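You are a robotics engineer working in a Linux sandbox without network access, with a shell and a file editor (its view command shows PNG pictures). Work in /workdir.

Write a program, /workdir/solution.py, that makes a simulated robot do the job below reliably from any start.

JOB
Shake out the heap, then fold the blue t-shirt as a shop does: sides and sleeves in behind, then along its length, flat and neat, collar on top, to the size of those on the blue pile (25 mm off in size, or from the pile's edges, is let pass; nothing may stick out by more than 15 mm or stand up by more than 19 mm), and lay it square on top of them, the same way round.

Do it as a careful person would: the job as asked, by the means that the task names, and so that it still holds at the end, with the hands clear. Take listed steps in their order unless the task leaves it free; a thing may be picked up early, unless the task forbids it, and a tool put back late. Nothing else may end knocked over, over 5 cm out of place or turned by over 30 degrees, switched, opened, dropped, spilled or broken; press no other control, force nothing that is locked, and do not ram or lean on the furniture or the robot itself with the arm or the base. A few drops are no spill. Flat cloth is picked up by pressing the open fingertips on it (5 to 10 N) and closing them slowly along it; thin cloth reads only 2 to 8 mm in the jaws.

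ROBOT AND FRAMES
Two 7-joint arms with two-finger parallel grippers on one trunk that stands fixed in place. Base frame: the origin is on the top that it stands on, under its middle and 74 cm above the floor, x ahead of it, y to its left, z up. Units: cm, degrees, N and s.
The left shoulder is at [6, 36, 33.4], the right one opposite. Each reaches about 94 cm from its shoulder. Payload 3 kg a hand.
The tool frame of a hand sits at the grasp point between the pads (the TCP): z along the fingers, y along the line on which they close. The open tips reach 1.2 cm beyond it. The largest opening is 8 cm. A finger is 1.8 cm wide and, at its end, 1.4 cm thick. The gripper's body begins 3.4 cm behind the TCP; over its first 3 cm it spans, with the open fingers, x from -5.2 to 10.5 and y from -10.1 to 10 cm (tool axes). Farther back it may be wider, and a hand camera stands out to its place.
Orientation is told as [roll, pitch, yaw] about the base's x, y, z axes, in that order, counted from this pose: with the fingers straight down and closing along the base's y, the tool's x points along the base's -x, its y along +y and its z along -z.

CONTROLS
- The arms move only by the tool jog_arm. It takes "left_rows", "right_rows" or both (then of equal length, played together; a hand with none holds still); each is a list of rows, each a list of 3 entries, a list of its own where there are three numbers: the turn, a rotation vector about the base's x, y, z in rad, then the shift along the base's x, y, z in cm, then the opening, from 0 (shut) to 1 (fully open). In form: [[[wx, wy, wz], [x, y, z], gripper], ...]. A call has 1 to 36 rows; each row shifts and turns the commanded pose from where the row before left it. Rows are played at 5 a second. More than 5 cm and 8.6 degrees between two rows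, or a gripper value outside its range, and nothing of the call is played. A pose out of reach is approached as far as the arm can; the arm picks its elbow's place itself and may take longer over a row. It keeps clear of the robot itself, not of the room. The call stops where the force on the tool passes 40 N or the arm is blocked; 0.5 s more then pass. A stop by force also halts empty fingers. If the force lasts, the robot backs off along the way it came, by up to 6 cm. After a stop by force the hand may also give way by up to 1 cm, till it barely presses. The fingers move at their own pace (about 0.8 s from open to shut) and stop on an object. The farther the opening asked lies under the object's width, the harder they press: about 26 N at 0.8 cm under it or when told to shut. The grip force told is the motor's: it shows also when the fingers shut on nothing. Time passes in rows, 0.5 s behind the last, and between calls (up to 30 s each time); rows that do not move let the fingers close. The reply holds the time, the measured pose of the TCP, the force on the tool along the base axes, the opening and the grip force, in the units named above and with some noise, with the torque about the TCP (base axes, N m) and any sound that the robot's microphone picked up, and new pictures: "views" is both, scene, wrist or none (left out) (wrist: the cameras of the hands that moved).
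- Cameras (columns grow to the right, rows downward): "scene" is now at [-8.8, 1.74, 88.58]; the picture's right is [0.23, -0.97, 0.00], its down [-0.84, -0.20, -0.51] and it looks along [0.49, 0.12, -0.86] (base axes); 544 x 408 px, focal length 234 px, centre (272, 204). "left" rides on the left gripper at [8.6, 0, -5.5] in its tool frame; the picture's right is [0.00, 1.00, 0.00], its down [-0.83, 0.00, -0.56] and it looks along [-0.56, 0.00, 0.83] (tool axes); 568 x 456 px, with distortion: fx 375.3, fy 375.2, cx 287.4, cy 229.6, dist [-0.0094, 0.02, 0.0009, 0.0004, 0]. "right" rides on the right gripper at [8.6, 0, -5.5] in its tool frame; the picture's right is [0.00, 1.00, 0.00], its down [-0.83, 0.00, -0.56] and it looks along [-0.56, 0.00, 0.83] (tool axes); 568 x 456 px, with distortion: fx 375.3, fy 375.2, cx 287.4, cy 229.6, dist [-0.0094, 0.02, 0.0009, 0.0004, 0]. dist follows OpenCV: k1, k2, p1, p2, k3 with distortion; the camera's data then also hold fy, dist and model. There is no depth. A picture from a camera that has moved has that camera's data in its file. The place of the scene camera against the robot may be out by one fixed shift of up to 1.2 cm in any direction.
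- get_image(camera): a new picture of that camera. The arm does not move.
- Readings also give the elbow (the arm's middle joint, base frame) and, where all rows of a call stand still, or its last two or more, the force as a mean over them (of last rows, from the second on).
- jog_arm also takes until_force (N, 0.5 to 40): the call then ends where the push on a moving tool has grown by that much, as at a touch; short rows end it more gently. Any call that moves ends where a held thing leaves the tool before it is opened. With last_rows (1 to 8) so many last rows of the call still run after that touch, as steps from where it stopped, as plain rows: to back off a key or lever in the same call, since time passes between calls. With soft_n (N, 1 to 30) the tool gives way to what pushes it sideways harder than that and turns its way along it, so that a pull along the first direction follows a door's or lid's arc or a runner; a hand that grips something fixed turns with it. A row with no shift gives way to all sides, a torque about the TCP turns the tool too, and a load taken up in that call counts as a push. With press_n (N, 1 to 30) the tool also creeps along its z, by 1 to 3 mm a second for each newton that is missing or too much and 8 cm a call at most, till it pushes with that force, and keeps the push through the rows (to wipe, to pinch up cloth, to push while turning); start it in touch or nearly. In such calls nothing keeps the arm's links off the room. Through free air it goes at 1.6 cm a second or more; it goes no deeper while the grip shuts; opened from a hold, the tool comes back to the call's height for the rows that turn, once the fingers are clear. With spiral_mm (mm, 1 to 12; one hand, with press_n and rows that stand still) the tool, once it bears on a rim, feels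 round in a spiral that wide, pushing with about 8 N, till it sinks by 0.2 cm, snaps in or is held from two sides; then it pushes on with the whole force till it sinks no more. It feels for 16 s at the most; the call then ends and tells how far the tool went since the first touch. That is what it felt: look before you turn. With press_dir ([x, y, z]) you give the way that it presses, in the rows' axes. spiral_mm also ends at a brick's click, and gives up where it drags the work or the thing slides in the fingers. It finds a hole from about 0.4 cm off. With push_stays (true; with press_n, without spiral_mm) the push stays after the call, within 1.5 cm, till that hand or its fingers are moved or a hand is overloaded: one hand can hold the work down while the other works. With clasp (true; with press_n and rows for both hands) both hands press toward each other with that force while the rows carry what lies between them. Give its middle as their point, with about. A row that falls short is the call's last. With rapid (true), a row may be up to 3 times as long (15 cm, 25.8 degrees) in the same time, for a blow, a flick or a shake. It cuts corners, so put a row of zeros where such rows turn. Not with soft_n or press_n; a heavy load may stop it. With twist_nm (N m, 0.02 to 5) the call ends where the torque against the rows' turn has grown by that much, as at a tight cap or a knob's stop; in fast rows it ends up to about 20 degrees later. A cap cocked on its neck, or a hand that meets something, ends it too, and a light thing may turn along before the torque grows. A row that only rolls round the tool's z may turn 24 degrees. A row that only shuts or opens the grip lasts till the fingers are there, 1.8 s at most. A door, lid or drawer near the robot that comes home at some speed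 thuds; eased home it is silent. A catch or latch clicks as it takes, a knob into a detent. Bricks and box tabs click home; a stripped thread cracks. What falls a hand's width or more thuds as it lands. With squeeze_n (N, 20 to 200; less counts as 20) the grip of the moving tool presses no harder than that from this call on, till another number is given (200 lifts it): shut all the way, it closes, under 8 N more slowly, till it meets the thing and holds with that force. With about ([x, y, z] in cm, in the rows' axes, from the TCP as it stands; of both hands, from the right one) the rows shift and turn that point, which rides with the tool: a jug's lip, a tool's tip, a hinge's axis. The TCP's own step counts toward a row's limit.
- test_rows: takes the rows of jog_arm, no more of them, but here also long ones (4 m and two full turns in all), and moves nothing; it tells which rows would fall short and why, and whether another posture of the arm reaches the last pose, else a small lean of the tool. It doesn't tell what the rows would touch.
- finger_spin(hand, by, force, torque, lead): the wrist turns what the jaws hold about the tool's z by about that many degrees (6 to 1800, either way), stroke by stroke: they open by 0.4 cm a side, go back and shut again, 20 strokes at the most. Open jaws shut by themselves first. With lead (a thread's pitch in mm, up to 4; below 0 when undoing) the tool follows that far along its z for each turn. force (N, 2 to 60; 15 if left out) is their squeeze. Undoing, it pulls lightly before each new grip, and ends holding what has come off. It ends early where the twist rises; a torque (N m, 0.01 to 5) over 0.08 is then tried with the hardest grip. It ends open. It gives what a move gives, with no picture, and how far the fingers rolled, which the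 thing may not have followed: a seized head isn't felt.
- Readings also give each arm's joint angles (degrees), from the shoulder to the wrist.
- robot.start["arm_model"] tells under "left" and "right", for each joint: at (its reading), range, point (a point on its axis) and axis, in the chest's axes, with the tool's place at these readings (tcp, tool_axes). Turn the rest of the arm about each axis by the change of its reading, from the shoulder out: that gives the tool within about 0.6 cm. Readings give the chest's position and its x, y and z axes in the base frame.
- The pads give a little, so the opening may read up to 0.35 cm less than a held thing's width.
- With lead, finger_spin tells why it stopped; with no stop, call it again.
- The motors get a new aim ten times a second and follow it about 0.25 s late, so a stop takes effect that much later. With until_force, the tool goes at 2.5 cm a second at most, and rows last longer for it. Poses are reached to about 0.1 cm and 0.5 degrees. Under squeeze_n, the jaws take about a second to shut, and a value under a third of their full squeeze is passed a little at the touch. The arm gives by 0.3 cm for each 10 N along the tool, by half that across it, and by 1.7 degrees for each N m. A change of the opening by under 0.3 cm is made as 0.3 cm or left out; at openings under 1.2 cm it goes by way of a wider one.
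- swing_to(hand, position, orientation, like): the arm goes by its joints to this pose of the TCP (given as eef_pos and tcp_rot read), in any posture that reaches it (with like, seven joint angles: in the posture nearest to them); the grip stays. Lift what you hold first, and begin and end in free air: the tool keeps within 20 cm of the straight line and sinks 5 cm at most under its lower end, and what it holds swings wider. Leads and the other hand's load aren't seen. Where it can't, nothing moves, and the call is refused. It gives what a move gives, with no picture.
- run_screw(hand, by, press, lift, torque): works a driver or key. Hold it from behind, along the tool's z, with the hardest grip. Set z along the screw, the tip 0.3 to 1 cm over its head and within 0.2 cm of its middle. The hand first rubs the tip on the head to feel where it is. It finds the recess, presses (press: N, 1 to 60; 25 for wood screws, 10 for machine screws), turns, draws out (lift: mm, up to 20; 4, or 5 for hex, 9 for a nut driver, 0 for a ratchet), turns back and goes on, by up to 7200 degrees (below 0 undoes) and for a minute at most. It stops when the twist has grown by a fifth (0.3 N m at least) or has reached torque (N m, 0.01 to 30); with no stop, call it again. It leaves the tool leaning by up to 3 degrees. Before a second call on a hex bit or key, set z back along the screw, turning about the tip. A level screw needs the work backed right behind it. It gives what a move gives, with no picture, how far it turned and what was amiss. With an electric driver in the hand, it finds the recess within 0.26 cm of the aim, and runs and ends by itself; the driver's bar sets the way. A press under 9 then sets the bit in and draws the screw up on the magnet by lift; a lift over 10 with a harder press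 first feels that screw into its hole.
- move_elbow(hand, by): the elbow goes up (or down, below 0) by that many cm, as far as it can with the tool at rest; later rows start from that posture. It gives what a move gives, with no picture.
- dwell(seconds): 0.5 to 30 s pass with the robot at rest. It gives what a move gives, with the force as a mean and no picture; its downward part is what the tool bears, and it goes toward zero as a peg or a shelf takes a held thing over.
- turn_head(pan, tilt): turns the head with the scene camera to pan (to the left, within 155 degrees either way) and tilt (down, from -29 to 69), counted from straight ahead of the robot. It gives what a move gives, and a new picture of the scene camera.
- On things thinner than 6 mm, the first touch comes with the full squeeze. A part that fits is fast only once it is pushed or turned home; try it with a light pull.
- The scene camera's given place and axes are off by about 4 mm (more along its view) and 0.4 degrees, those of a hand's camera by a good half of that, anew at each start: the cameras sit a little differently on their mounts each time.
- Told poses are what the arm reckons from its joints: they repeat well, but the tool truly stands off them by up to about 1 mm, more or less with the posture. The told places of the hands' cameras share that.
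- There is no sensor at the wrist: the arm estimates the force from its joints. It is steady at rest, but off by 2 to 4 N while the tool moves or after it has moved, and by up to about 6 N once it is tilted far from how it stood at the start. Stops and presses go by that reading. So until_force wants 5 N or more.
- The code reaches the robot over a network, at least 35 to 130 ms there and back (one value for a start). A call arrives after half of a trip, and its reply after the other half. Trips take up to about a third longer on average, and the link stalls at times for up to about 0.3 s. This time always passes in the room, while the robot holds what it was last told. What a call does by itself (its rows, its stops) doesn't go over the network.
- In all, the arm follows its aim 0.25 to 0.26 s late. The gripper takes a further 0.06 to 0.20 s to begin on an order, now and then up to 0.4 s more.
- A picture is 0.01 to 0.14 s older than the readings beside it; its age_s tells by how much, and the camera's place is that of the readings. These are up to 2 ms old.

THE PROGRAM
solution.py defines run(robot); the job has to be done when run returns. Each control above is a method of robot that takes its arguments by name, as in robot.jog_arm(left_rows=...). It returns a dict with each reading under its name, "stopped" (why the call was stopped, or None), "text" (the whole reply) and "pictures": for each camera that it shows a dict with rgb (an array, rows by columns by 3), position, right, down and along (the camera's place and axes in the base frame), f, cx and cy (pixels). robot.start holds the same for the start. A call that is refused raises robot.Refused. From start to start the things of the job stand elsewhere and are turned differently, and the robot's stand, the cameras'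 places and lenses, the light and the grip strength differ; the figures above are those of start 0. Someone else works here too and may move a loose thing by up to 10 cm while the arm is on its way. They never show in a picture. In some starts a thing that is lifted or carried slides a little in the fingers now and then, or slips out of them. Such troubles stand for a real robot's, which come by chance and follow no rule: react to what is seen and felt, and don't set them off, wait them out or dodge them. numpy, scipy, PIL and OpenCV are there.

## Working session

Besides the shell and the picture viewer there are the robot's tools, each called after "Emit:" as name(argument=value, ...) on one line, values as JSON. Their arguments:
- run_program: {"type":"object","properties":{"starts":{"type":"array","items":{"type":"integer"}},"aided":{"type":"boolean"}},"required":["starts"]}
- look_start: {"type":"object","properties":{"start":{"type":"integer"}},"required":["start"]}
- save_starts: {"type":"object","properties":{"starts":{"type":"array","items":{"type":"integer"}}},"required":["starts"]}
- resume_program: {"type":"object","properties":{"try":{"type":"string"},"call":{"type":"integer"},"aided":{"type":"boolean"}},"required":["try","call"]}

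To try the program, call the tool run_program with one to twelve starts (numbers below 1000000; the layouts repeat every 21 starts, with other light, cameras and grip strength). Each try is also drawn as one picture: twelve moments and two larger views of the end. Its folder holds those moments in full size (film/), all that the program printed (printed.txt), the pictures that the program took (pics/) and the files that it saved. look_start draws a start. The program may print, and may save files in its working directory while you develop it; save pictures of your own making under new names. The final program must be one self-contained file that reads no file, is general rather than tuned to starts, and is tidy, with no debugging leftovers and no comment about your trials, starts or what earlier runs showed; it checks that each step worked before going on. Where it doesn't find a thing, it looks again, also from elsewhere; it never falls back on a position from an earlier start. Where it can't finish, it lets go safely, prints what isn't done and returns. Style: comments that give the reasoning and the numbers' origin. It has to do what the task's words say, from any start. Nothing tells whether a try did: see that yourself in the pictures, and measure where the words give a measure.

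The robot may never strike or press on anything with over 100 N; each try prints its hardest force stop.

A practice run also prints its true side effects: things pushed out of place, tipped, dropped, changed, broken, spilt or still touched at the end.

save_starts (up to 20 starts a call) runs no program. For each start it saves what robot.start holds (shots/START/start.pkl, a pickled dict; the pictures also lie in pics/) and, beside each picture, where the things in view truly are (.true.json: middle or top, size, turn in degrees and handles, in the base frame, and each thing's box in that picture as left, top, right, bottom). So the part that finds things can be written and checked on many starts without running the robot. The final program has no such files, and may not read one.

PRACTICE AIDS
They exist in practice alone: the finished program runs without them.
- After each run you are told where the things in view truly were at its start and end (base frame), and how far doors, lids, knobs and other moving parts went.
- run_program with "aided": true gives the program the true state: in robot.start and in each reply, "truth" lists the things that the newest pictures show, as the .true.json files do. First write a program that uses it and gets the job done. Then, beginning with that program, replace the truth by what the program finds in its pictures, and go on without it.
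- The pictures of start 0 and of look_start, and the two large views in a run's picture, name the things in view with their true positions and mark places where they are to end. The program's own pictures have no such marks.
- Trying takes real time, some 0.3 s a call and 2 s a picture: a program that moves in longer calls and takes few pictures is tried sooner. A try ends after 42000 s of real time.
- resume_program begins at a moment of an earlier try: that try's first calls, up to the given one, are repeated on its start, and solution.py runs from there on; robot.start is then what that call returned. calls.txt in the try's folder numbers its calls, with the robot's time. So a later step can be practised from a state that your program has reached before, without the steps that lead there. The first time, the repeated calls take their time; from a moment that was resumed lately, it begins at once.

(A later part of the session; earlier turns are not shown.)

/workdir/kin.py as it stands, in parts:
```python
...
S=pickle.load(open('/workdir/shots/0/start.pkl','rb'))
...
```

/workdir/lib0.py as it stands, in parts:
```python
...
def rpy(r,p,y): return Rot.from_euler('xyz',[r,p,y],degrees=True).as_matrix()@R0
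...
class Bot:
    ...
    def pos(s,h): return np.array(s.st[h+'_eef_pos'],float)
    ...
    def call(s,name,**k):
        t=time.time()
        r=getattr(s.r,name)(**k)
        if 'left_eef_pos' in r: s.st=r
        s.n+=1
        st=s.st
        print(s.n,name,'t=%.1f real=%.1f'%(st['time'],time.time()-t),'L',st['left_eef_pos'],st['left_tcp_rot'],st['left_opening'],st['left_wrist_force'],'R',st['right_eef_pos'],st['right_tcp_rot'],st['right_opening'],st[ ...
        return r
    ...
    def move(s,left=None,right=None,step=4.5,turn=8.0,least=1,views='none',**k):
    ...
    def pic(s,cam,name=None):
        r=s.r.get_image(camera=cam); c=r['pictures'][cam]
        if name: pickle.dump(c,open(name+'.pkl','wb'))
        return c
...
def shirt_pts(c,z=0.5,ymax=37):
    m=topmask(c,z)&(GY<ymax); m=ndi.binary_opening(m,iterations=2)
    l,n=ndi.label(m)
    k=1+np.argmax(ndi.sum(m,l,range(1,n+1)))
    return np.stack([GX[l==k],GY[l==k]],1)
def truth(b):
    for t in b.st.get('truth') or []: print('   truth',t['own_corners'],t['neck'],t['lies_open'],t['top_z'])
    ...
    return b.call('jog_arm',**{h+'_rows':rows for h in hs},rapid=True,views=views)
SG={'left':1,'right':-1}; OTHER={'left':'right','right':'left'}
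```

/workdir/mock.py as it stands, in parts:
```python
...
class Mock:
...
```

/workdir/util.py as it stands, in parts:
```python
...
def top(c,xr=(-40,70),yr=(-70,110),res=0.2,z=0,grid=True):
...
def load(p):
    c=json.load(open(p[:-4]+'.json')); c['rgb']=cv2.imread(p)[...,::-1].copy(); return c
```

```bash
cd /workdir; head -32 runs/004_start0/printed.txt | cut -c1-330; ls -l --time-style=full-iso runs/004_start0/pics runs/004_start1/pics | grep scene.png; for d in runs/004_start0 runs/004_start1; do grep -o 'real=[0-9.]*' $d/printed.txt | cut -d= -f2 | awk '{s+=$1} END{print s}'; done
```

```text
right [22, 42, 7] (0, 0, 90) right hand would fall short: row 1 (row 1: the arm would meet the robot's body; short by 11.4 cm and 13.0 degrees; no clear posture reaches the last pose from here)
right [22, 42, 7] (45, 0, 0) right hand would fall short: row 1 (row 1: the arm would meet the robot's body; short by 9.3 cm and 5.0 degrees; no clear posture reaches the last pose from here)
right [50, 42, 38] (70, 0, -20) right hand would fall short: row 1 (row 1: the arm would meet the other arm; short by 30.5 cm and 31.0 degrees; no clear posture reaches the last pose from here)
left [22, 67, 7] (0, 0, 0) every row is in reach
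left [22, 42, 7] (0, 0, 0) left hand would fall short: row 1 (row 1: the arm would meet the robot's body; short by 17.4 cm and 0.0 degrees; no clear posture reaches the last pose from here; it does with the tool turned by [-30.0, 0.0, 0.0] degrees about the base axes)
left [28, 33, 2] (0, 0, 0) every row is in reach
left [24, 33, 2] (0, 25, 0) every row is in reach
left [20, 33, 2] (0, 40, 0) left hand would fall short: row 1 (row 1: the arm would meet the robot's body; short by 0.6 cm and 0.0 degrees; no clear posture reaches the last pose from here; it does with the tool turned by [-8.0, 11.0, 7.0] degrees about the base axes)
left [14, 15, 2] (0, 0, -60) every row is in reach
left [75, 10, 2] (0, 0, 0) every row is in reach
left [60, 10, 2] (0, 60, 0) left hand would fall short: row 1 (row 1: the arm is stretched; short by 1.0 cm and 2.0 degrees; no clear posture reaches the last pose from here; it does with the tool turned by [0.0, -30.0, 0.0] degrees about the base axes)
1 jog_arm t=2.3 real=0.9 L [47.92, 11.99, 42.07] [0.1, 33.7, -0.2] 8.0 [1.1, 2.5, 1.3] R [48.05, -25.03, 41.97] [0.1, 33.7, 0.0] 8.0 [-0.1, 2.7, -1.6] None
first [29.   16.75] -27.72058523313865
2 jog_arm t=4.3 real=1.1 L [31.27, 15.66, 21.88] [-0.3, 0.2, -27.6] 8.0 [0.9, 1.3, 0.5] R [48.02, -25.01, 41.96] [0.1, 33.9, 0.1] 8.0 [-0.9, 2.7, -1.1] None
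3 jog_arm t=5.9 real=3.6 L [31.29, 15.57, 2.29] [0.3, 0.2, -27.5] 8.0 [0.6, 1.8, 2.0] R [48.03, -25.01, 41.96] [0.1, 33.8, 0.1] 8.0 [-0.5, 2.6, -1.6] None
4 jog_arm t=18.7 real=138.8 L [31.27, 15.6, 1.44] [0.4, -0.1, -27.9] 0.61 [0.8, 1.3, 6.8] R [48.02, -24.99, 41.96] [0.1, 33.9, 0.1] 8.0 [-1.5, 1.5, -2.3] None
5 jog_arm t=23.1 real=52.4 L [67.98, 2.9, 51.83] [-0.4, -24.7, -24.6] 0.61 [-0.9, 2.0, -2.1] R [48.04, -25.02, 41.96] [0.1, 33.9, 0.0] 8.0 [-0.8, 2.6, -1.9] None
6 jog_arm t=26.6 real=38.2 L [67.95, 2.93, 51.87] [-0.5, -24.8, -24.6] 0.61 [-0.4, 0.9, -1.9] R [48.03, -25.01, 41.96] [0.1, 33.9, 0.0] 8.0 [-0.5, 2.6, -1.4] None
   truth [[79.5, -3.3, -22.2], [71.9, 3.7, 1.0], [66.9, 3.8, 50.5], [70.2, 3.4, -10.7]] [61.9, 5.1, 24.4] 0.07 54.2
7 jog_arm t=29.7 real=39.2 L [41.95, 34.02, 44.99] [-0.1, 0.2, -0.3] 0.52 [1.4, 0.2, 0.1] R [50.04, -18.05, 42.02] [0.1, 33.9, 0.0] 8.0 [-2.6, 2.9, -2.3] None
   truth [[63.8, 36.5, -27.6], [59.0, 32.9, -4.3], [40.1, 34.3, 44.3], [57.2, 29.4, -15.5]] [43.4, 30.6, 14.9] 0.1 47.2
tail [58.5 13.5] 95.66001792597542
8 jog_arm t=33.3 real=39.8 L [41.95, 34.02, 44.99] [-0.1, 0.2, -0.3] 0.52 [1.3, 0.4, 0.5] R [58.25, 15.86, 2.2] [-0.3, 0.3, 95.6] 8.0 [0.1, 1.8, -1.3] None
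9 jog_arm t=36.5 real=33.9 L [41.94, 34.02, 45.0] [-0.1, 0.2, -0.3] 0.52 [1.4, 0.3, 0.4] R [58.11, 15.86, 1.33] [0.0, 0.1, 95.6] 0.0 [-3.6, 0.4, 8.4] None
   truth [[64.4, 36.1, -27.5], [59.0, 32.8, -4.3], [40.1, 34.3, 44.3], [57.4, 29.4, -15.6]] [43.4, 30.2, 15.0] 0.1 47.2
10 jog_arm t=41.3 real=52.0 L [68.04, 22.13, 55.01] [0.2, -25.0, -14.6] 0.52 [-0.6, 1.5, -0.6] R [68.06, -17.98, 54.82] [-0.3, -24.8, 15.4] 0.0 [-0.5, 0.5, -3.6] None
   truth [[76.1, 21.2, -19.7], [69.3, 23.6, 4.0], [66.8, 22.7, 53.6], [67.5, 23.0, -7.7]] [60.7, 19.7, 27.8] 0.06 57.4
11 jog_arm t=45.4 real=33.1 L [50.05, 34.84, 50.0] [-0.1, -0.4, -0.2] 8.0 [-0.3, 0.8, 1.1] R [68.06, -3.14, 51.96] [-0.1, -24.9, 24.5] 0.0 [0.9, 0.9, -2.4] None
   truth [[85.0, 24.1, -73.7], [70.9, 26.9, -73.1], [57.3, 31.2, -73.9], [72.8, 25.7, -73.7]] [60.6, 22.6, -73.9] 0.15 -63.1
12 jog_arm t=49.8 real=2.8 L [50.04, 34.85, 50.01] [-0.1, -0.4, -0.2] 8.0 [-0.6, 0.8, 0.3] R [68.11, -3.07, 51.93] [-0.1, -25.1, 25.0] 0.0 [0.7, -0.1, -2.1] None
   truth [[85.0, 24.1, -73.7], [70.9, 26.9, -73.1], [57.3, 31.2, -73.9], [72.8, 25.7, -73.7]] [60.6, 22.6, -73.9] 0.15 -63.1
13 jog_arm t=52.8 real=2.5 L [50.0, 18.1, 42.01] [-0.3, 34.1, -0.1] 8.0 [0.0, 2.1, 1.4] R [41.94, -26.05, 45.0] [-0.2, 0.0, -0.1] 0.0 [0.5, 1.6, -0.9] None
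-rw-r--r-- 1 agent agent 322975 1970-01-01 00:00:00.000000000 +0000 000_scene.png
-rw-r--r-- 1 agent agent 324059 1970-01-01 00:00:00.000000000 +0000 020_scene.png
-rw-r--r-- 1 agent agent 326532 1970-01-01 00:00:00.000000000 +0000 021_scene.png
-rw-r--r-- 1 agent agent 324348 1970-01-01 00:00:00.000000000 +0000 023_scene.png
-rw-r--r-- 1 agent agent 322442 1970-01-01 00:00:00.000000000 +0000 024_scene.png
-rw-r--r-- 1 agent agent 322052 1970-01-01 00:00:00.000000000 +0000 025_scene.png
-rw-r--r-- 1 agent agent 321921 1970-01-01 00:00:00.000000000 +0000 026_scene.png
-rw-r--r-- 1 agent agent 325621 1970-01-01 00:00:00.000000000 +0000 027_scene.png
-rw-r--r-- 1 agent agent 320134 1970-01-01 00:00:00.000000000 +0000 029_scene.png
-rw-r--r-- 1 agent agent 290187 1970-01-01 00:00:00.000000000 +0000 000_scene.png
-rw-r--r-- 1 agent agent 288415 1970-01-01 00:00:00.000000000 +0000 020_scene.png
-rw-r--r-- 1 agent agent 291709 1970-01-01 00:00:00.000000000 +0000 021_scene.png
444.1
245.9
```

View /workdir/runs/004_start0/film.png

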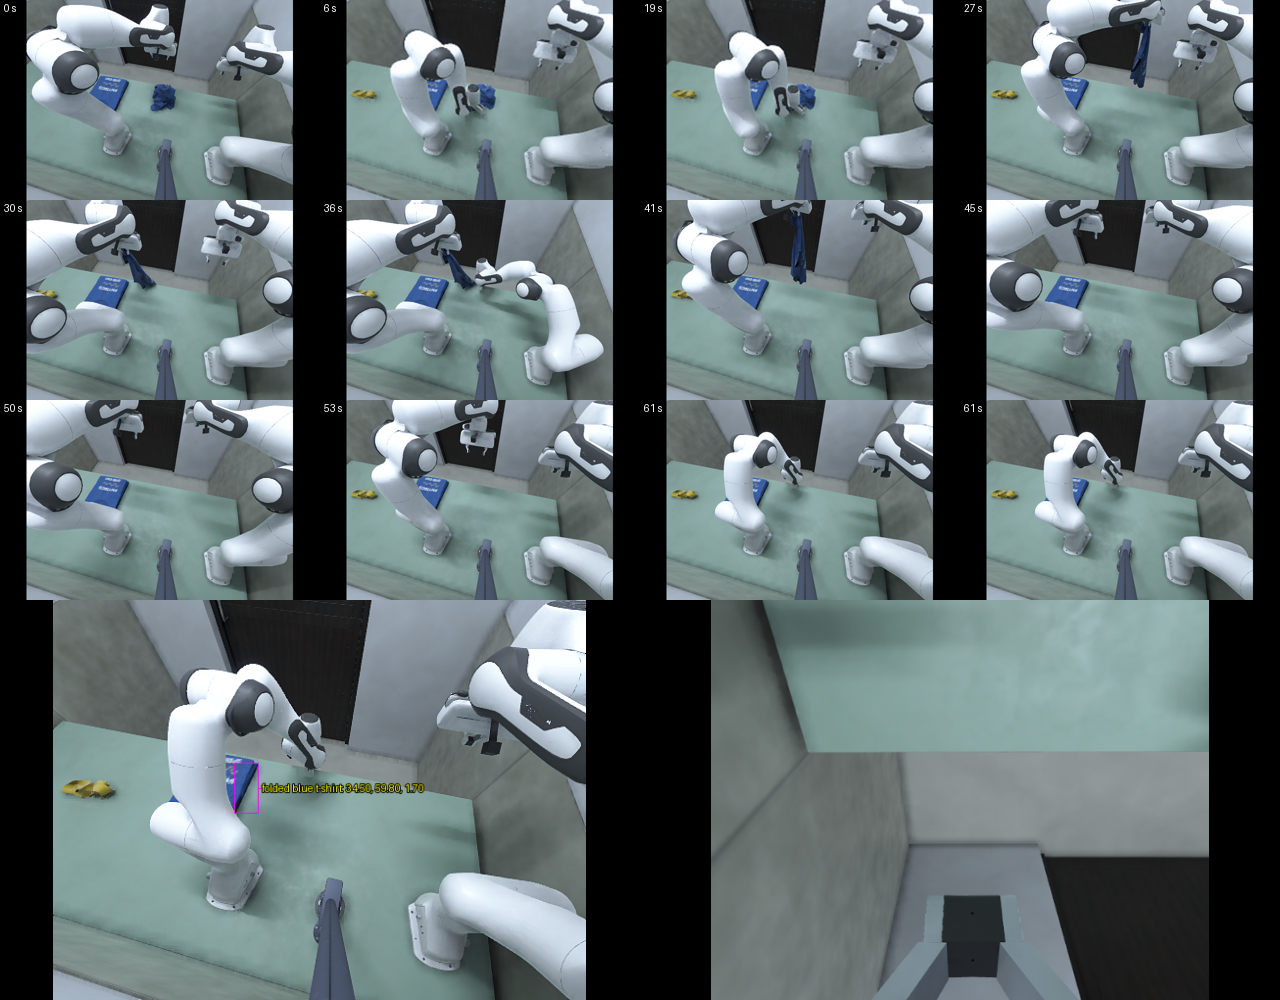

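```bash
cd /workdir; python3 - <<'E'
from util import *
ims=[]
for i in range(20):
    s=pickle.load(open(f'shots/{i}/start.pkl','rb'))
    im=top(s['pictures']['scene'],yr=(30,85),xr=(10,65),z=4.0,res=0.25); cv2.putText(im,str(i),(100,210),0,0.6,(0,0,0),2); ims.append(im)
cv2.imwrite('pics/a.png',np.vstack([np.hstack(ims[r*7:r*7+7]+[ims[0]*0]*(r==2)) for r in range(3)]))
E
grep -h -o '"name": "folded[^}]*' -r runs/004_start0 | head -3
```

```text
(no output)
```

View /workdir/pics/a.png

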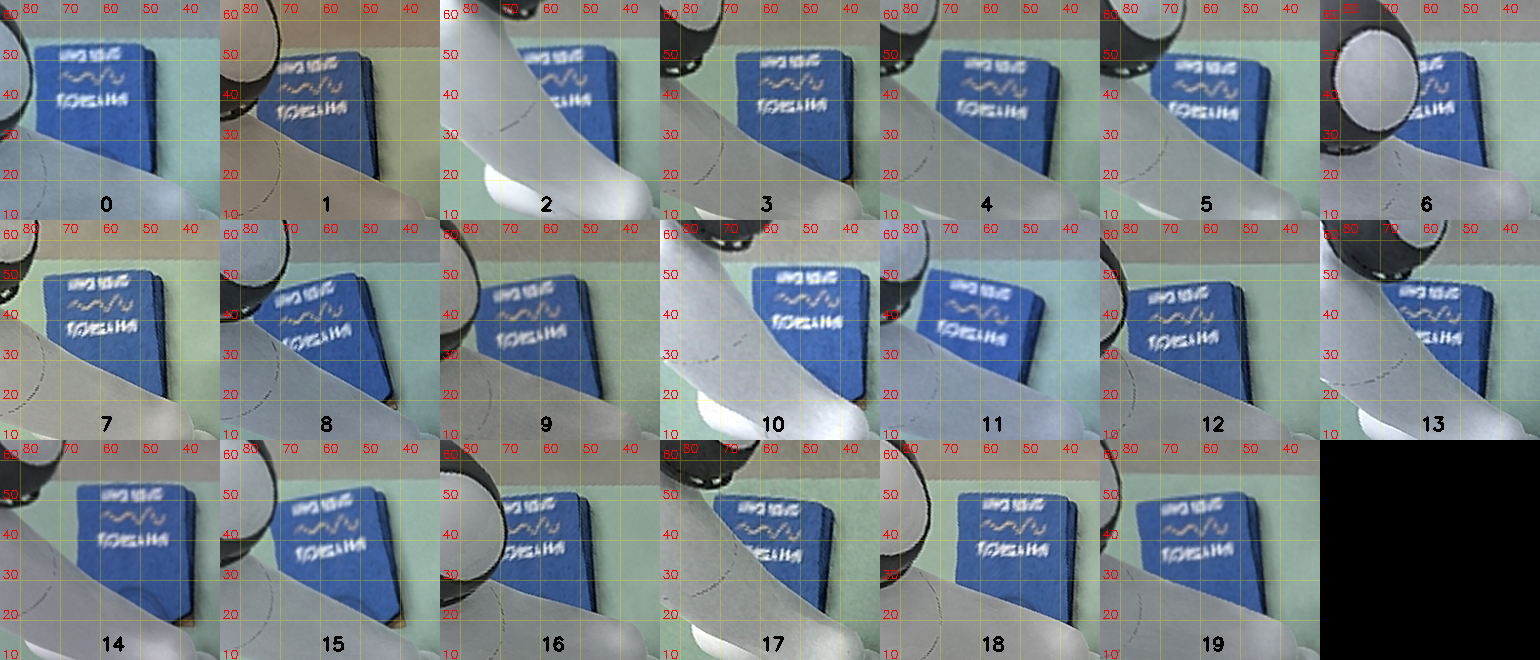

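```bash
cd /workdir; python3 - <<'E'
s=open('lib0.py').read()
s=s[:s.index('def truth(b)')]
s+='''
SG={'left':1,'right':-1}; OTHER={'left':'right','right':'left'}
def tool(yaw,tx=0,ty=0): return Rot.from_rotvec(np.radians([ty,-tx,0])).as_matrix()@rpy(0,0,yaw)
def truth(b,show=True):
    for t in b.st.get('truth') or []:
        if 'own_corners' in t:
            if show: print('   truth',t['own_corners'],t['neck'],t['lies_open'],t['top_z'])
            return np.array(t['own_corners']+[t['neck']])
def pinch(b,targets,z=1.35,open_=1.0,views='none',hover=8):
    """targets: {hand:(xy,R)}"""
    way={h:[([*xy,hover],R,open_),([*xy,z+1.2],R,open_),([*xy,z],R,open_)]+[(None,None,open_*(1-k/5)) for k in range(0,6)] for h,(xy,R) in targets.items()}
    r=b.move(**way,views=views)
    if r['stopped']: r=b.move(**{h:[(None,None,0)] for h in targets},least=3)
    return all(b.st[h+'_opening']>0.12 for h in targets)
def shake(b,hs,n=2,a=12,views='none'):
    z=[[0,0,0],[0,0,0],0]
    rows=[[[0,0,0],[0,0,-a],0],z,[[0,0,0],[0,0,a],0],z]*n
    return b.call('jog_arm',**{h+'_rows':rows for h in hs},rapid=True,views=views)
def near_yaw(yaw,ref): return (yaw-ref+90)%180-90+ref
'''
s=s.replace("st['right_wrist_force'],r.get('stopped'))","st['right_wrist_force'],'elb',np.round(st['left_elbow']).astype(int).tolist(),np.round(st['right_elbow']).astype(int).tolist(),r.get('stopped'))")
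open('lib0.py','w').write(s)
E
cat > exp3.py <<'E'
def lay(b,w,yc=-3,x0=22,x1=50,z0=45,views='both'):
    b.move(**{h:[([x0+6,yc+SG[h]*w/2,z0+5],tool(-SG[h]*90,-30,-SG[h]*20),0),([x0,yc+SG[h]*w/2,z0],tool(-SG[h]*90,-45,-SG[h]*20),0)] for h in SG},step=4,views='scene'); truth(b)
    b.move(**{h:[([x0+(x1-x0)*0.55,yc+SG[h]*w/2,z0*0.45],tool(-SG[h]*90,-20,-SG[h]*20),0),([x1,yc+SG[h]*w/2,3],tool(-SG[h]*90,0,-SG[h]*20),0)] for h in SG},step=3.5,views='scene')
    return truth(b)
def run(robot):
    b=Bot(robot)
    var=int(round(b.pos('left')[0]*100))
    b.move(left=([48,12,42],rpy(0,34,0),1),right=([45,-30,42],tool(90),1))
    b.call('turn_head',pan=0,tilt=60)
    P=shirt_pts(b.pic('left'),1.0,ymax=30); c=P.mean(0)
    a=np.radians([150,180,210,240,270,120][var%6]); d=np.array([np.cos(a),np.sin(a)])
    tip=P[np.argmax(P@d)]; d=(tip-c)/np.linalg.norm(tip-c)
    yaw=near_yaw(np.degrees(np.arctan2(d[1],d[0])),-45)
    print('first',var%6,tip,yaw)
    b.move(left=([*(tip-2.0*d),22],tool(yaw),1))
    if not pinch(b,{'left':(tip-2.0*d,tool(yaw))},z=1.6): return
    h='left'
    for k in range(4):
        s=SG[h]; o=OTHER[h]
        p=b.pos(h)
        way={h:[([p[0],p[1]*0.7,35],None,0),([42,s*2,74],tool(-s*90,15,-s*60),0)]}
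        if k: way[o]=[(None,None,1),([45,-s*30,40],tool(s*90,0,-s*8),1)]
        b.move(**way)
        shake(b,[h],views='scene'); truth(b)
        b.move(**{h:[([42,-s*4,50],tool(-s*90,0,-s*40),0),([42,s*29-2,25],tool(-s*90,0,-s*30),0)],o:[(None,None,1),([44,-s*27,38],tool(s*90,0,-s*12),1)]},views='both'); truth(b)
        P=shirt_pts(b.st['pictures'][o],ymax=33)
        P=P[P[:,0]<56]
        foot=b.pos(h)[:2]
        tip=P[np.argmax(-s*P[:,1])]
        near=P[np.linalg.norm(P-tip,axis=1)<7]; d=tip-near.mean(0); d/=np.linalg.norm(d)
        yaw=near_yaw(np.degrees(np.arctan2(-d[1],-d[0])),s*90)
        dist=np.linalg.norm(tip-foot)
        print('tail',tip,yaw,'dist',dist)
        if not pinch(b,{o:(tip-2.0*d,tool(yaw))},views='both'): return
        truth(b)
        if dist>56 or k==3: break
        h=o
    w=62
    b.move(**{h:([42,-3+SG[h]*w/2,48],tool(-SG[h]*90,0,-SG[h]*20),0) for h in SG},views='scene'); truth(b)
    b.move(**{h:([42,-3+SG[h]*41,48],None,0) for h in SG},until_force=6,step=1,views='scene'); T=truth(b)
    w=np.linalg.norm(b.pos('left')-b.pos('right'))-1.5; print('span',w+1.5)
    if min(b.st[h+'_opening'] for h in SG)<0.12: return
    b.move(**{h:([42,-3+SG[h]*w/2,52],None,0) for h in SG})
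    shake(b,SG,n=1,a=10)
    T=lay(b,w)
    held={h:int(np.argmin(np.linalg.norm(T[:4]-b.pos(h),axis=1))) for h in SG}; print('held',held)
    hem=[h for h in SG if held[h]<2]
    if len(hem)!=1: return
    hem=hem[0]; sl=OTHER[hem]
    free=sl; goal=5-held[sl]
    b.move(**{free:[(None,None,1),(b.pos(free)+[0,0,10],None,1),([39,SG[free]*2,50],rpy(0,28,0),1)]},views='both'); T=truth(b)
    g=T[goal][:2]; P=shirt_pts(b.st['pictures'][free],ymax=33); near=P[np.linalg.norm(P-g,axis=1)<6]
    d=g-near.mean(0); d/=np.linalg.norm(d); yaw=near_yaw(np.degrees(np.arctan2(d[1],d[0])),-SG[free]*45)
    if not pinch(b,{free:(g-1.8*d,tool(yaw))},views='scene'): return
    truth(b)
    w=42
    b.move(**{h:([40,-3+SG[h]*w/2,58],tool(-SG[h]*90,0,-SG[h]*20),0) for h in SG},views='scene'); truth(b)
    b.move(**{h:([40,-3+SG[h]*33,58],None,0) for h in SG},until_force=6,step=1,views='scene'); T=truth(b)
    w=np.linalg.norm(b.pos('left')-b.pos('right'))-1.5; print('span',w+1.5)
    if min(b.st[h+'_opening'] for h in SG)<0.12: return
    b.move(**{h:([40,-3+SG[h]*w/2,60],None,0) for h in SG})
    shake(b,SG,n=1,a=10)
    lay(b,w,x0=20,x1=54,z0=52)
    b.move(**{h:[(None,None,1),(b.pos(h)+[0,0,10],None,1),([40,SG[h]*16-3,52],rpy(0,28,0),1)] for h in SG},views='both'); truth(b)
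E
cat lib0.py exp3.py > solution.py
python3 - <<'E' | cut -c1-150 | grep -v truth
import solution as S, numpy as np
from mock import Mock
seq=iter([np.array([[44,10],[44,11],[31,18.]]),np.array([[42,-5],[42,-8.],[42,-10]]),np.array([[42,25],[42,28.],[43,30]]),np.array([[18,5],[19,6.]])])
S.shirt_pts=lambda *a,**k: next(seq)
S.truth=lambda b,show=True: np.array([[50,33,1],[25,0,1],[50,-38,1],[15,8,1],[0,0,0.]])
S.run(Mock())
E
```

```text
       left q [ 18   7   6  96  13 109  25] min x 10 min y 16  
       right q [ 18 -30  -8 135  -4  75 -78] min x -2 min y -40  WALL
1 jog_arm t=3.0 real=0.0 L [48.0, 11.9, 42.0] [-0.0, 34.0, -0.0] 8.0 [0.0, 0.0, 0.0] R [45.0, -29.9, 41.9] [0.0, 0.0, 90.0] 8.0 [0.0, 0.0, 0.0] elb [1
2 turn_head t=4.3 real=0.0 L [48.0, 11.9, 42.0] [-0.0, 34.0, -0.0] 8.0 [0.0, 0.0, 0.0] R [45.0, -29.9, 41.9] [0.0, 0.0, 90.0] 8.0 [0.0, 0.0, 0.0] elb 
first 0 [31. 18.] -29.981639368849358
       left q [ 25 -30  12 166   8  44  -1] min x -3 min y 16  
3 jog_arm t=6.1 real=0.0 L [32.7, 17.0, 22.0] [0.0, 0.0, -30.0] 8.0 [0.0, 0.0, 0.0] R [45.0, -29.9, 41.9] [0.0, 0.0, 90.0] 8.0 [0.0, 0.0, 0.0] elb [-3
       left q [ 32  18  -3 164 -23  -2  23] min x 0 min y 21  
4 jog_arm t=9.3 real=0.0 L [32.7, 17.1, 1.6] [0.0, 0.0, -30.0] 0.4 [0.0, 0.0, 0.0] R [45.0, -29.9, 41.9] [0.0, 0.0, 90.0] 8.0 [0.0, 0.0, 0.0] elb [21,
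       left q [ 47 -29  -9 110  39  51 -64] min x -9 min y 16  
5 jog_arm t=13.7 real=0.0 L [42.0, 2.0, 74.0] [25.0, -59.0, -104.0] 0.4 [0.0, 0.0, 0.0] R [45.0, -29.9, 41.9] [0.0, 0.0, 90.0] 8.0 [0.0, 0.0, 0.0] elb
       left q [ 47 -29  -9 110  39  51 -64] min x 0 min y 20  
6 jog_arm t=15.9 real=0.0 L [42.0, 2.0, 74.0] [25.0, -59.0, -104.0] 0.4 [0.0, 0.0, 0.0] R [45.0, -29.9, 41.9] [0.0, 0.0, 90.0] 8.0 [0.0, 0.0, 0.0] elb
       left q [  32  -27  -29  159   24   45 -102] min x 0 min y 12  
       right q [ 18 -27   1 139 -12  73 -68] min x -2 min y -40  WALL
7 jog_arm t=19.5 real=0.0 L [42.0, 27.0, 25.0] [-0.0, -30.0, -90.0] 0.4 [0.0, 0.0, 0.0] R [44.0, -27.0, 38.0] [0.0, 12.0, 90.0] 8.0 [0.0, 0.0, 0.0] el
tail [ 42. -10.] 90.0 dist 37.0
       right q [ 31  26   5 143 -11  12 -44] min x 0 min y -38  
8 jog_arm t=23.5 real=0.0 L [42.0, 27.0, 25.0] [-0.0, -30.0, -90.0] 0.4 [0.0, 0.0, 0.0] R [42.0, -8.0, 1.4] [0.0, 0.0, 90.0] 0.4 [0.0, 0.0, 0.0] elb [
       left q [ 19 -28  -6 136 -11  74 -73] min x -2 min y 30  
       right q [ 36 -29  -2 110  45  55 -68] min x -1 min y -41  WALL
9 jog_arm t=27.5 real=0.0 L [45.0, 30.0, 40.0] [-0.0, 8.0, -90.0] 8.0 [0.0, 0.0, 0.0] R [42.0, -2.0, 74.0] [-24.0, -59.0, 104.0] 0.4 [0.0, 0.0, 0.0] e
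       right q [ 36 -29  -2 110  45  55 -68] min x -2 min y -43  WALL
10 jog_arm t=29.7 real=0.0 L [45.0, 30.0, 40.0] [-0.0, 8.0, -90.0] 8.0 [0.0, 0.0, 0.0] R [42.0, -2.0, 74.0] [-24.0, -59.0, 104.0] 0.4 [0.0, 0.0, 0.0] 
       left q [ 20 -27  -1 138 -13  74 -67] min x -1 min y 26  
       right q [  19  -26  -23  159   27   49 -110] min x -2 min y -42  WALL
11 jog_arm t=33.5 real=0.0 L [44.0, 27.0, 38.0] [-0.0, 12.0, -90.0] 8.0 [0.0, 0.0, 0.0] R [42.0, -31.0, 25.0] [-1.0, -30.0, 90.0] 0.4 [0.0, 0.0, 0.0] 
tail [43. 30.] -105.9453959009228 dist 61.00819617067857
       left q [  18   21   -3  157   12    3 -103] min x -0 min y 27  
12 jog_arm t=37.3 real=0.0 L [42.5, 28.0, 1.3] [-0.0, 0.0, -106.0] 0.4 [0.0, 0.0, 0.0] R [42.0, -31.0, 25.0] [-1.0, -30.0, 90.0] 0.4 [0.0, 0.0, 0.0] e
       left q [ 14 -36  -8 133  15  82 -85] min x -5 min y 29  
       right q [ 13 -37 -15 132  11  84 -91] min x -6 min y -41  WALL
13 jog_arm t=40.1 real=0.0 L [42.0, 28.0, 48.0] [-0.0, -20.0, -90.0] 0.4 [0.0, 0.0, 0.0] R [42.0, -34.0, 48.0] [0.0, -20.0, 90.0] 0.4 [0.0, 0.0, 0.0] 
       left q [ 10 -36 -17 130  10  86 -95] min x -6 min y 37  
       right q [  10  -34  -24  127    6   88 -101] min x -6 min y -49  WALL
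14 jog_arm t=42.7 real=0.0 L [42.0, 38.0, 48.0] [-0.0, -20.0, -90.0] 0.4 [0.0, 0.0, 0.0] R [42.0, -44.0, 48.0] [0.0, -20.0, 90.0] 0.4 [0.0, 0.0, 0.0] 
span 82.0
       left q [ 10 -35 -17 124  10  91 -93] min x -5 min y 40  
       right q [ 10 -33 -23 121   7  94 -99] min x -4 min y -49  WALL
15 jog_arm t=43.5 real=0.0 L [42.0, 37.3, 52.0] [-0.0, -20.0, -90.0] 0.4 [0.0, 0.0, 0.0] R [42.0, -43.3, 52.0] [0.0, -20.0, 90.0] 0.4 [0.0, 0.0, 0.0] 
       left q [ 10 -35 -17 124  10  91 -93] min x -6 min y 40  
       right q [ 10 -33 -23 121   7  94 -99] min x -5 min y -49  WALL
16 jog_arm t=44.9 real=0.0 L [42.0, 37.3, 52.0] [-0.0, -20.0, -90.0] 0.4 [0.0, 0.0, 0.0] R [42.0, -43.3, 52.0] [0.0, -20.0, 90.0] 0.4 [0.0, 0.0, 0.0] 
       left q [  8 -42 -18 139   7 128 -88] min x -9 min y 41  
       right q [  7 -39 -24 136  -2 130 -96] min x -8 min y -50  WALL
17 jog_arm t=46.7 real=0.0 L [22.0, 37.2, 45.0] [-47.0, -18.0, -82.0] 0.4 [0.0, 0.0, 0.0] R [22.0, -43.2, 45.0] [47.0, -18.0, 83.0] 0.4 [0.0, 0.0, 0.0
       left q [  14   24  -16  140   59   31 -145] min x -8 min y 33  
       right q [  13   26  -23  138   58   36 -151] min x -7 min y -50  WALL
18 jog_arm t=50.5 real=0.0 L [50.0, 37.3, 3.0] [-0.0, -20.0, -90.0] 0.4 [0.0, 0.0, 0.0] R [50.0, -43.3, 3.0] [0.0, -20.0, 90.0] 0.4 [0.0, 0.0, 0.0] el
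held {'left': 0, 'right': 2}
       right q [ 32  -1   6  94  18 109  40] min x 4 min y -45  WALL
19 jog_arm t=54.5 real=0.0 L [50.0, 37.3, 3.0] [-0.0, -20.0, -90.0] 0.4 [0.0, 0.0, 0.0] R [39.0, -2.0, 50.0] [-0.0, 28.0, -0.0] 8.0 [0.0, 0.0, 0.0] el
       right q [ 71  25   3 145  -9  10 119] min x 5 min y -34  
20 jog_arm t=59.1 real=0.0 L [50.0, 37.3, 3.0] [-0.0, -20.0, -90.0] 0.4 [0.0, 0.0, 0.0] R [16.4, 7.0, 1.3] [-0.0, -0.0, -36.0] 0.4 [0.0, 0.0, 0.0] elb
       left q [ 25 -33  -4 117  16  89 -69] min x -4 min y 28  
       right q [ 75 -53 -36 119 -14  92 -45] min x -1 min y -58  WALL
21 jog_arm t=62.9 real=0.0 L [40.0, 18.0, 58.0] [-0.0, -20.0, -90.0] 0.4 [0.0, 0.0, 0.0] R [40.0, -24.0, 58.0] [-0.0, -20.0, 90.0] 0.4 [0.0, 0.0, 0.0]
       left q [ 21 -37 -15 118  11  95 -79] min x -5 min y 29  
       right q [ 70 -61 -39 116 -19 102 -54] min x 2 min y -61  WALL
22 jog_arm t=65.9 real=0.0 L [40.0, 30.0, 58.0] [-0.0, -20.0, -90.0] 0.4 [0.0, 0.0, 0.0] R [40.0, -36.0, 58.0] [-0.0, -20.0, 90.0] 0.4 [0.0, 0.0, 0.0]
span 66.0
       left q [ 22 -36 -14 114  11  97 -78] min x -4 min y 38  
       right q [ 71 -58 -39 112 -18 103 -53] min x 3 min y -60  WALL
23 jog_arm t=66.7 real=0.0 L [40.0, 29.2, 60.0] [-0.0, -20.0, -90.0] 0.4 [0.0, 0.0, 0.0] R [40.0, -35.3, 60.0] [-0.0, -20.0, 90.0] 0.4 [0.0, 0.0, 0.0]
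       left q [ 22 -36 -14 114  11  97 -78] min x -7 min y 37  
       right q [ 71 -58 -39 112 -18 103 -53] min x 0 min y -63  WALL
24 jog_arm t=68.1 real=0.0 L [40.0, 29.2, 60.0] [-0.0, -20.0, -90.0] 0.4 [0.0, 0.0, 0.0] R [40.0, -35.3, 60.0] [-0.0, -20.0, 90.0] 0.4 [0.0, 0.0, 0.0]
       left q [ 21 -47 -16 134  22 131 -68] min x -10 min y 38  
       right q [ 58 -69 -40 134  11 127 -37] min x -4 min y -62  WALL
25 jog_arm t=69.9 real=0.0 L [20.0, 29.3, 52.0] [-47.0, -18.0, -83.0] 0.4 [0.0, 0.0, 0.0] R [20.0, -35.2, 52.0] [47.0, -18.0, 82.0] 0.4 [0.0, 0.0, 0.0
       left q [  23   28  -16  134   62   31 -137] min x -9 min y 30  
       right q [ 101  -67 -116  132  -69   42  -56] min x -3 min y -65  WALL
26 jog_arm t=74.1 real=0.0 L [54.0, 29.2, 3.0] [0.0, -20.0, -90.0] 0.4 [0.0, 0.0, 0.0] R [54.0, -35.3, 3.0] [-0.0, -20.0, 90.0] 0.4 [0.0, 0.0, 0.0] el
       left q [ 35 -10  -7 100  12 114  31] min x 7 min y 17  
       right q [ 81 -23 -48 104   0 114  38] min x 11 min y -65  WALL
27 jog_arm t=78.1 real=0.0 L [40.0, 13.0, 52.0] [1.0, 28.0, 1.0] 8.0 [0.0, 0.0, 0.0] R [40.0, -19.0, 52.0] [-0.0, 28.0, 0.0] 8.0 [0.0, 0.0, 0.0] elb [
```

```bash
cd /workdir; python3 - <<'E'
from util import *
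ims=[]
for i in (0,3,6,12,13,19):
    s=pickle.load(open(f'shots/{i}/start.pkl','rb'))
    a=top(s['pictures']['scene'],yr=(-80,0),xr=(-45,70),z=0,res=0.35)
    b=top(s['pictures']['scene'],yr=(-80,0),xr=(45,160),z=-74,res=0.35)
    ims.append(np.vstack([a,b[:a.shape[0]]]))
cv2.imwrite('pics/a.png',np.hstack(ims))
E
```

```text
(no output)
```

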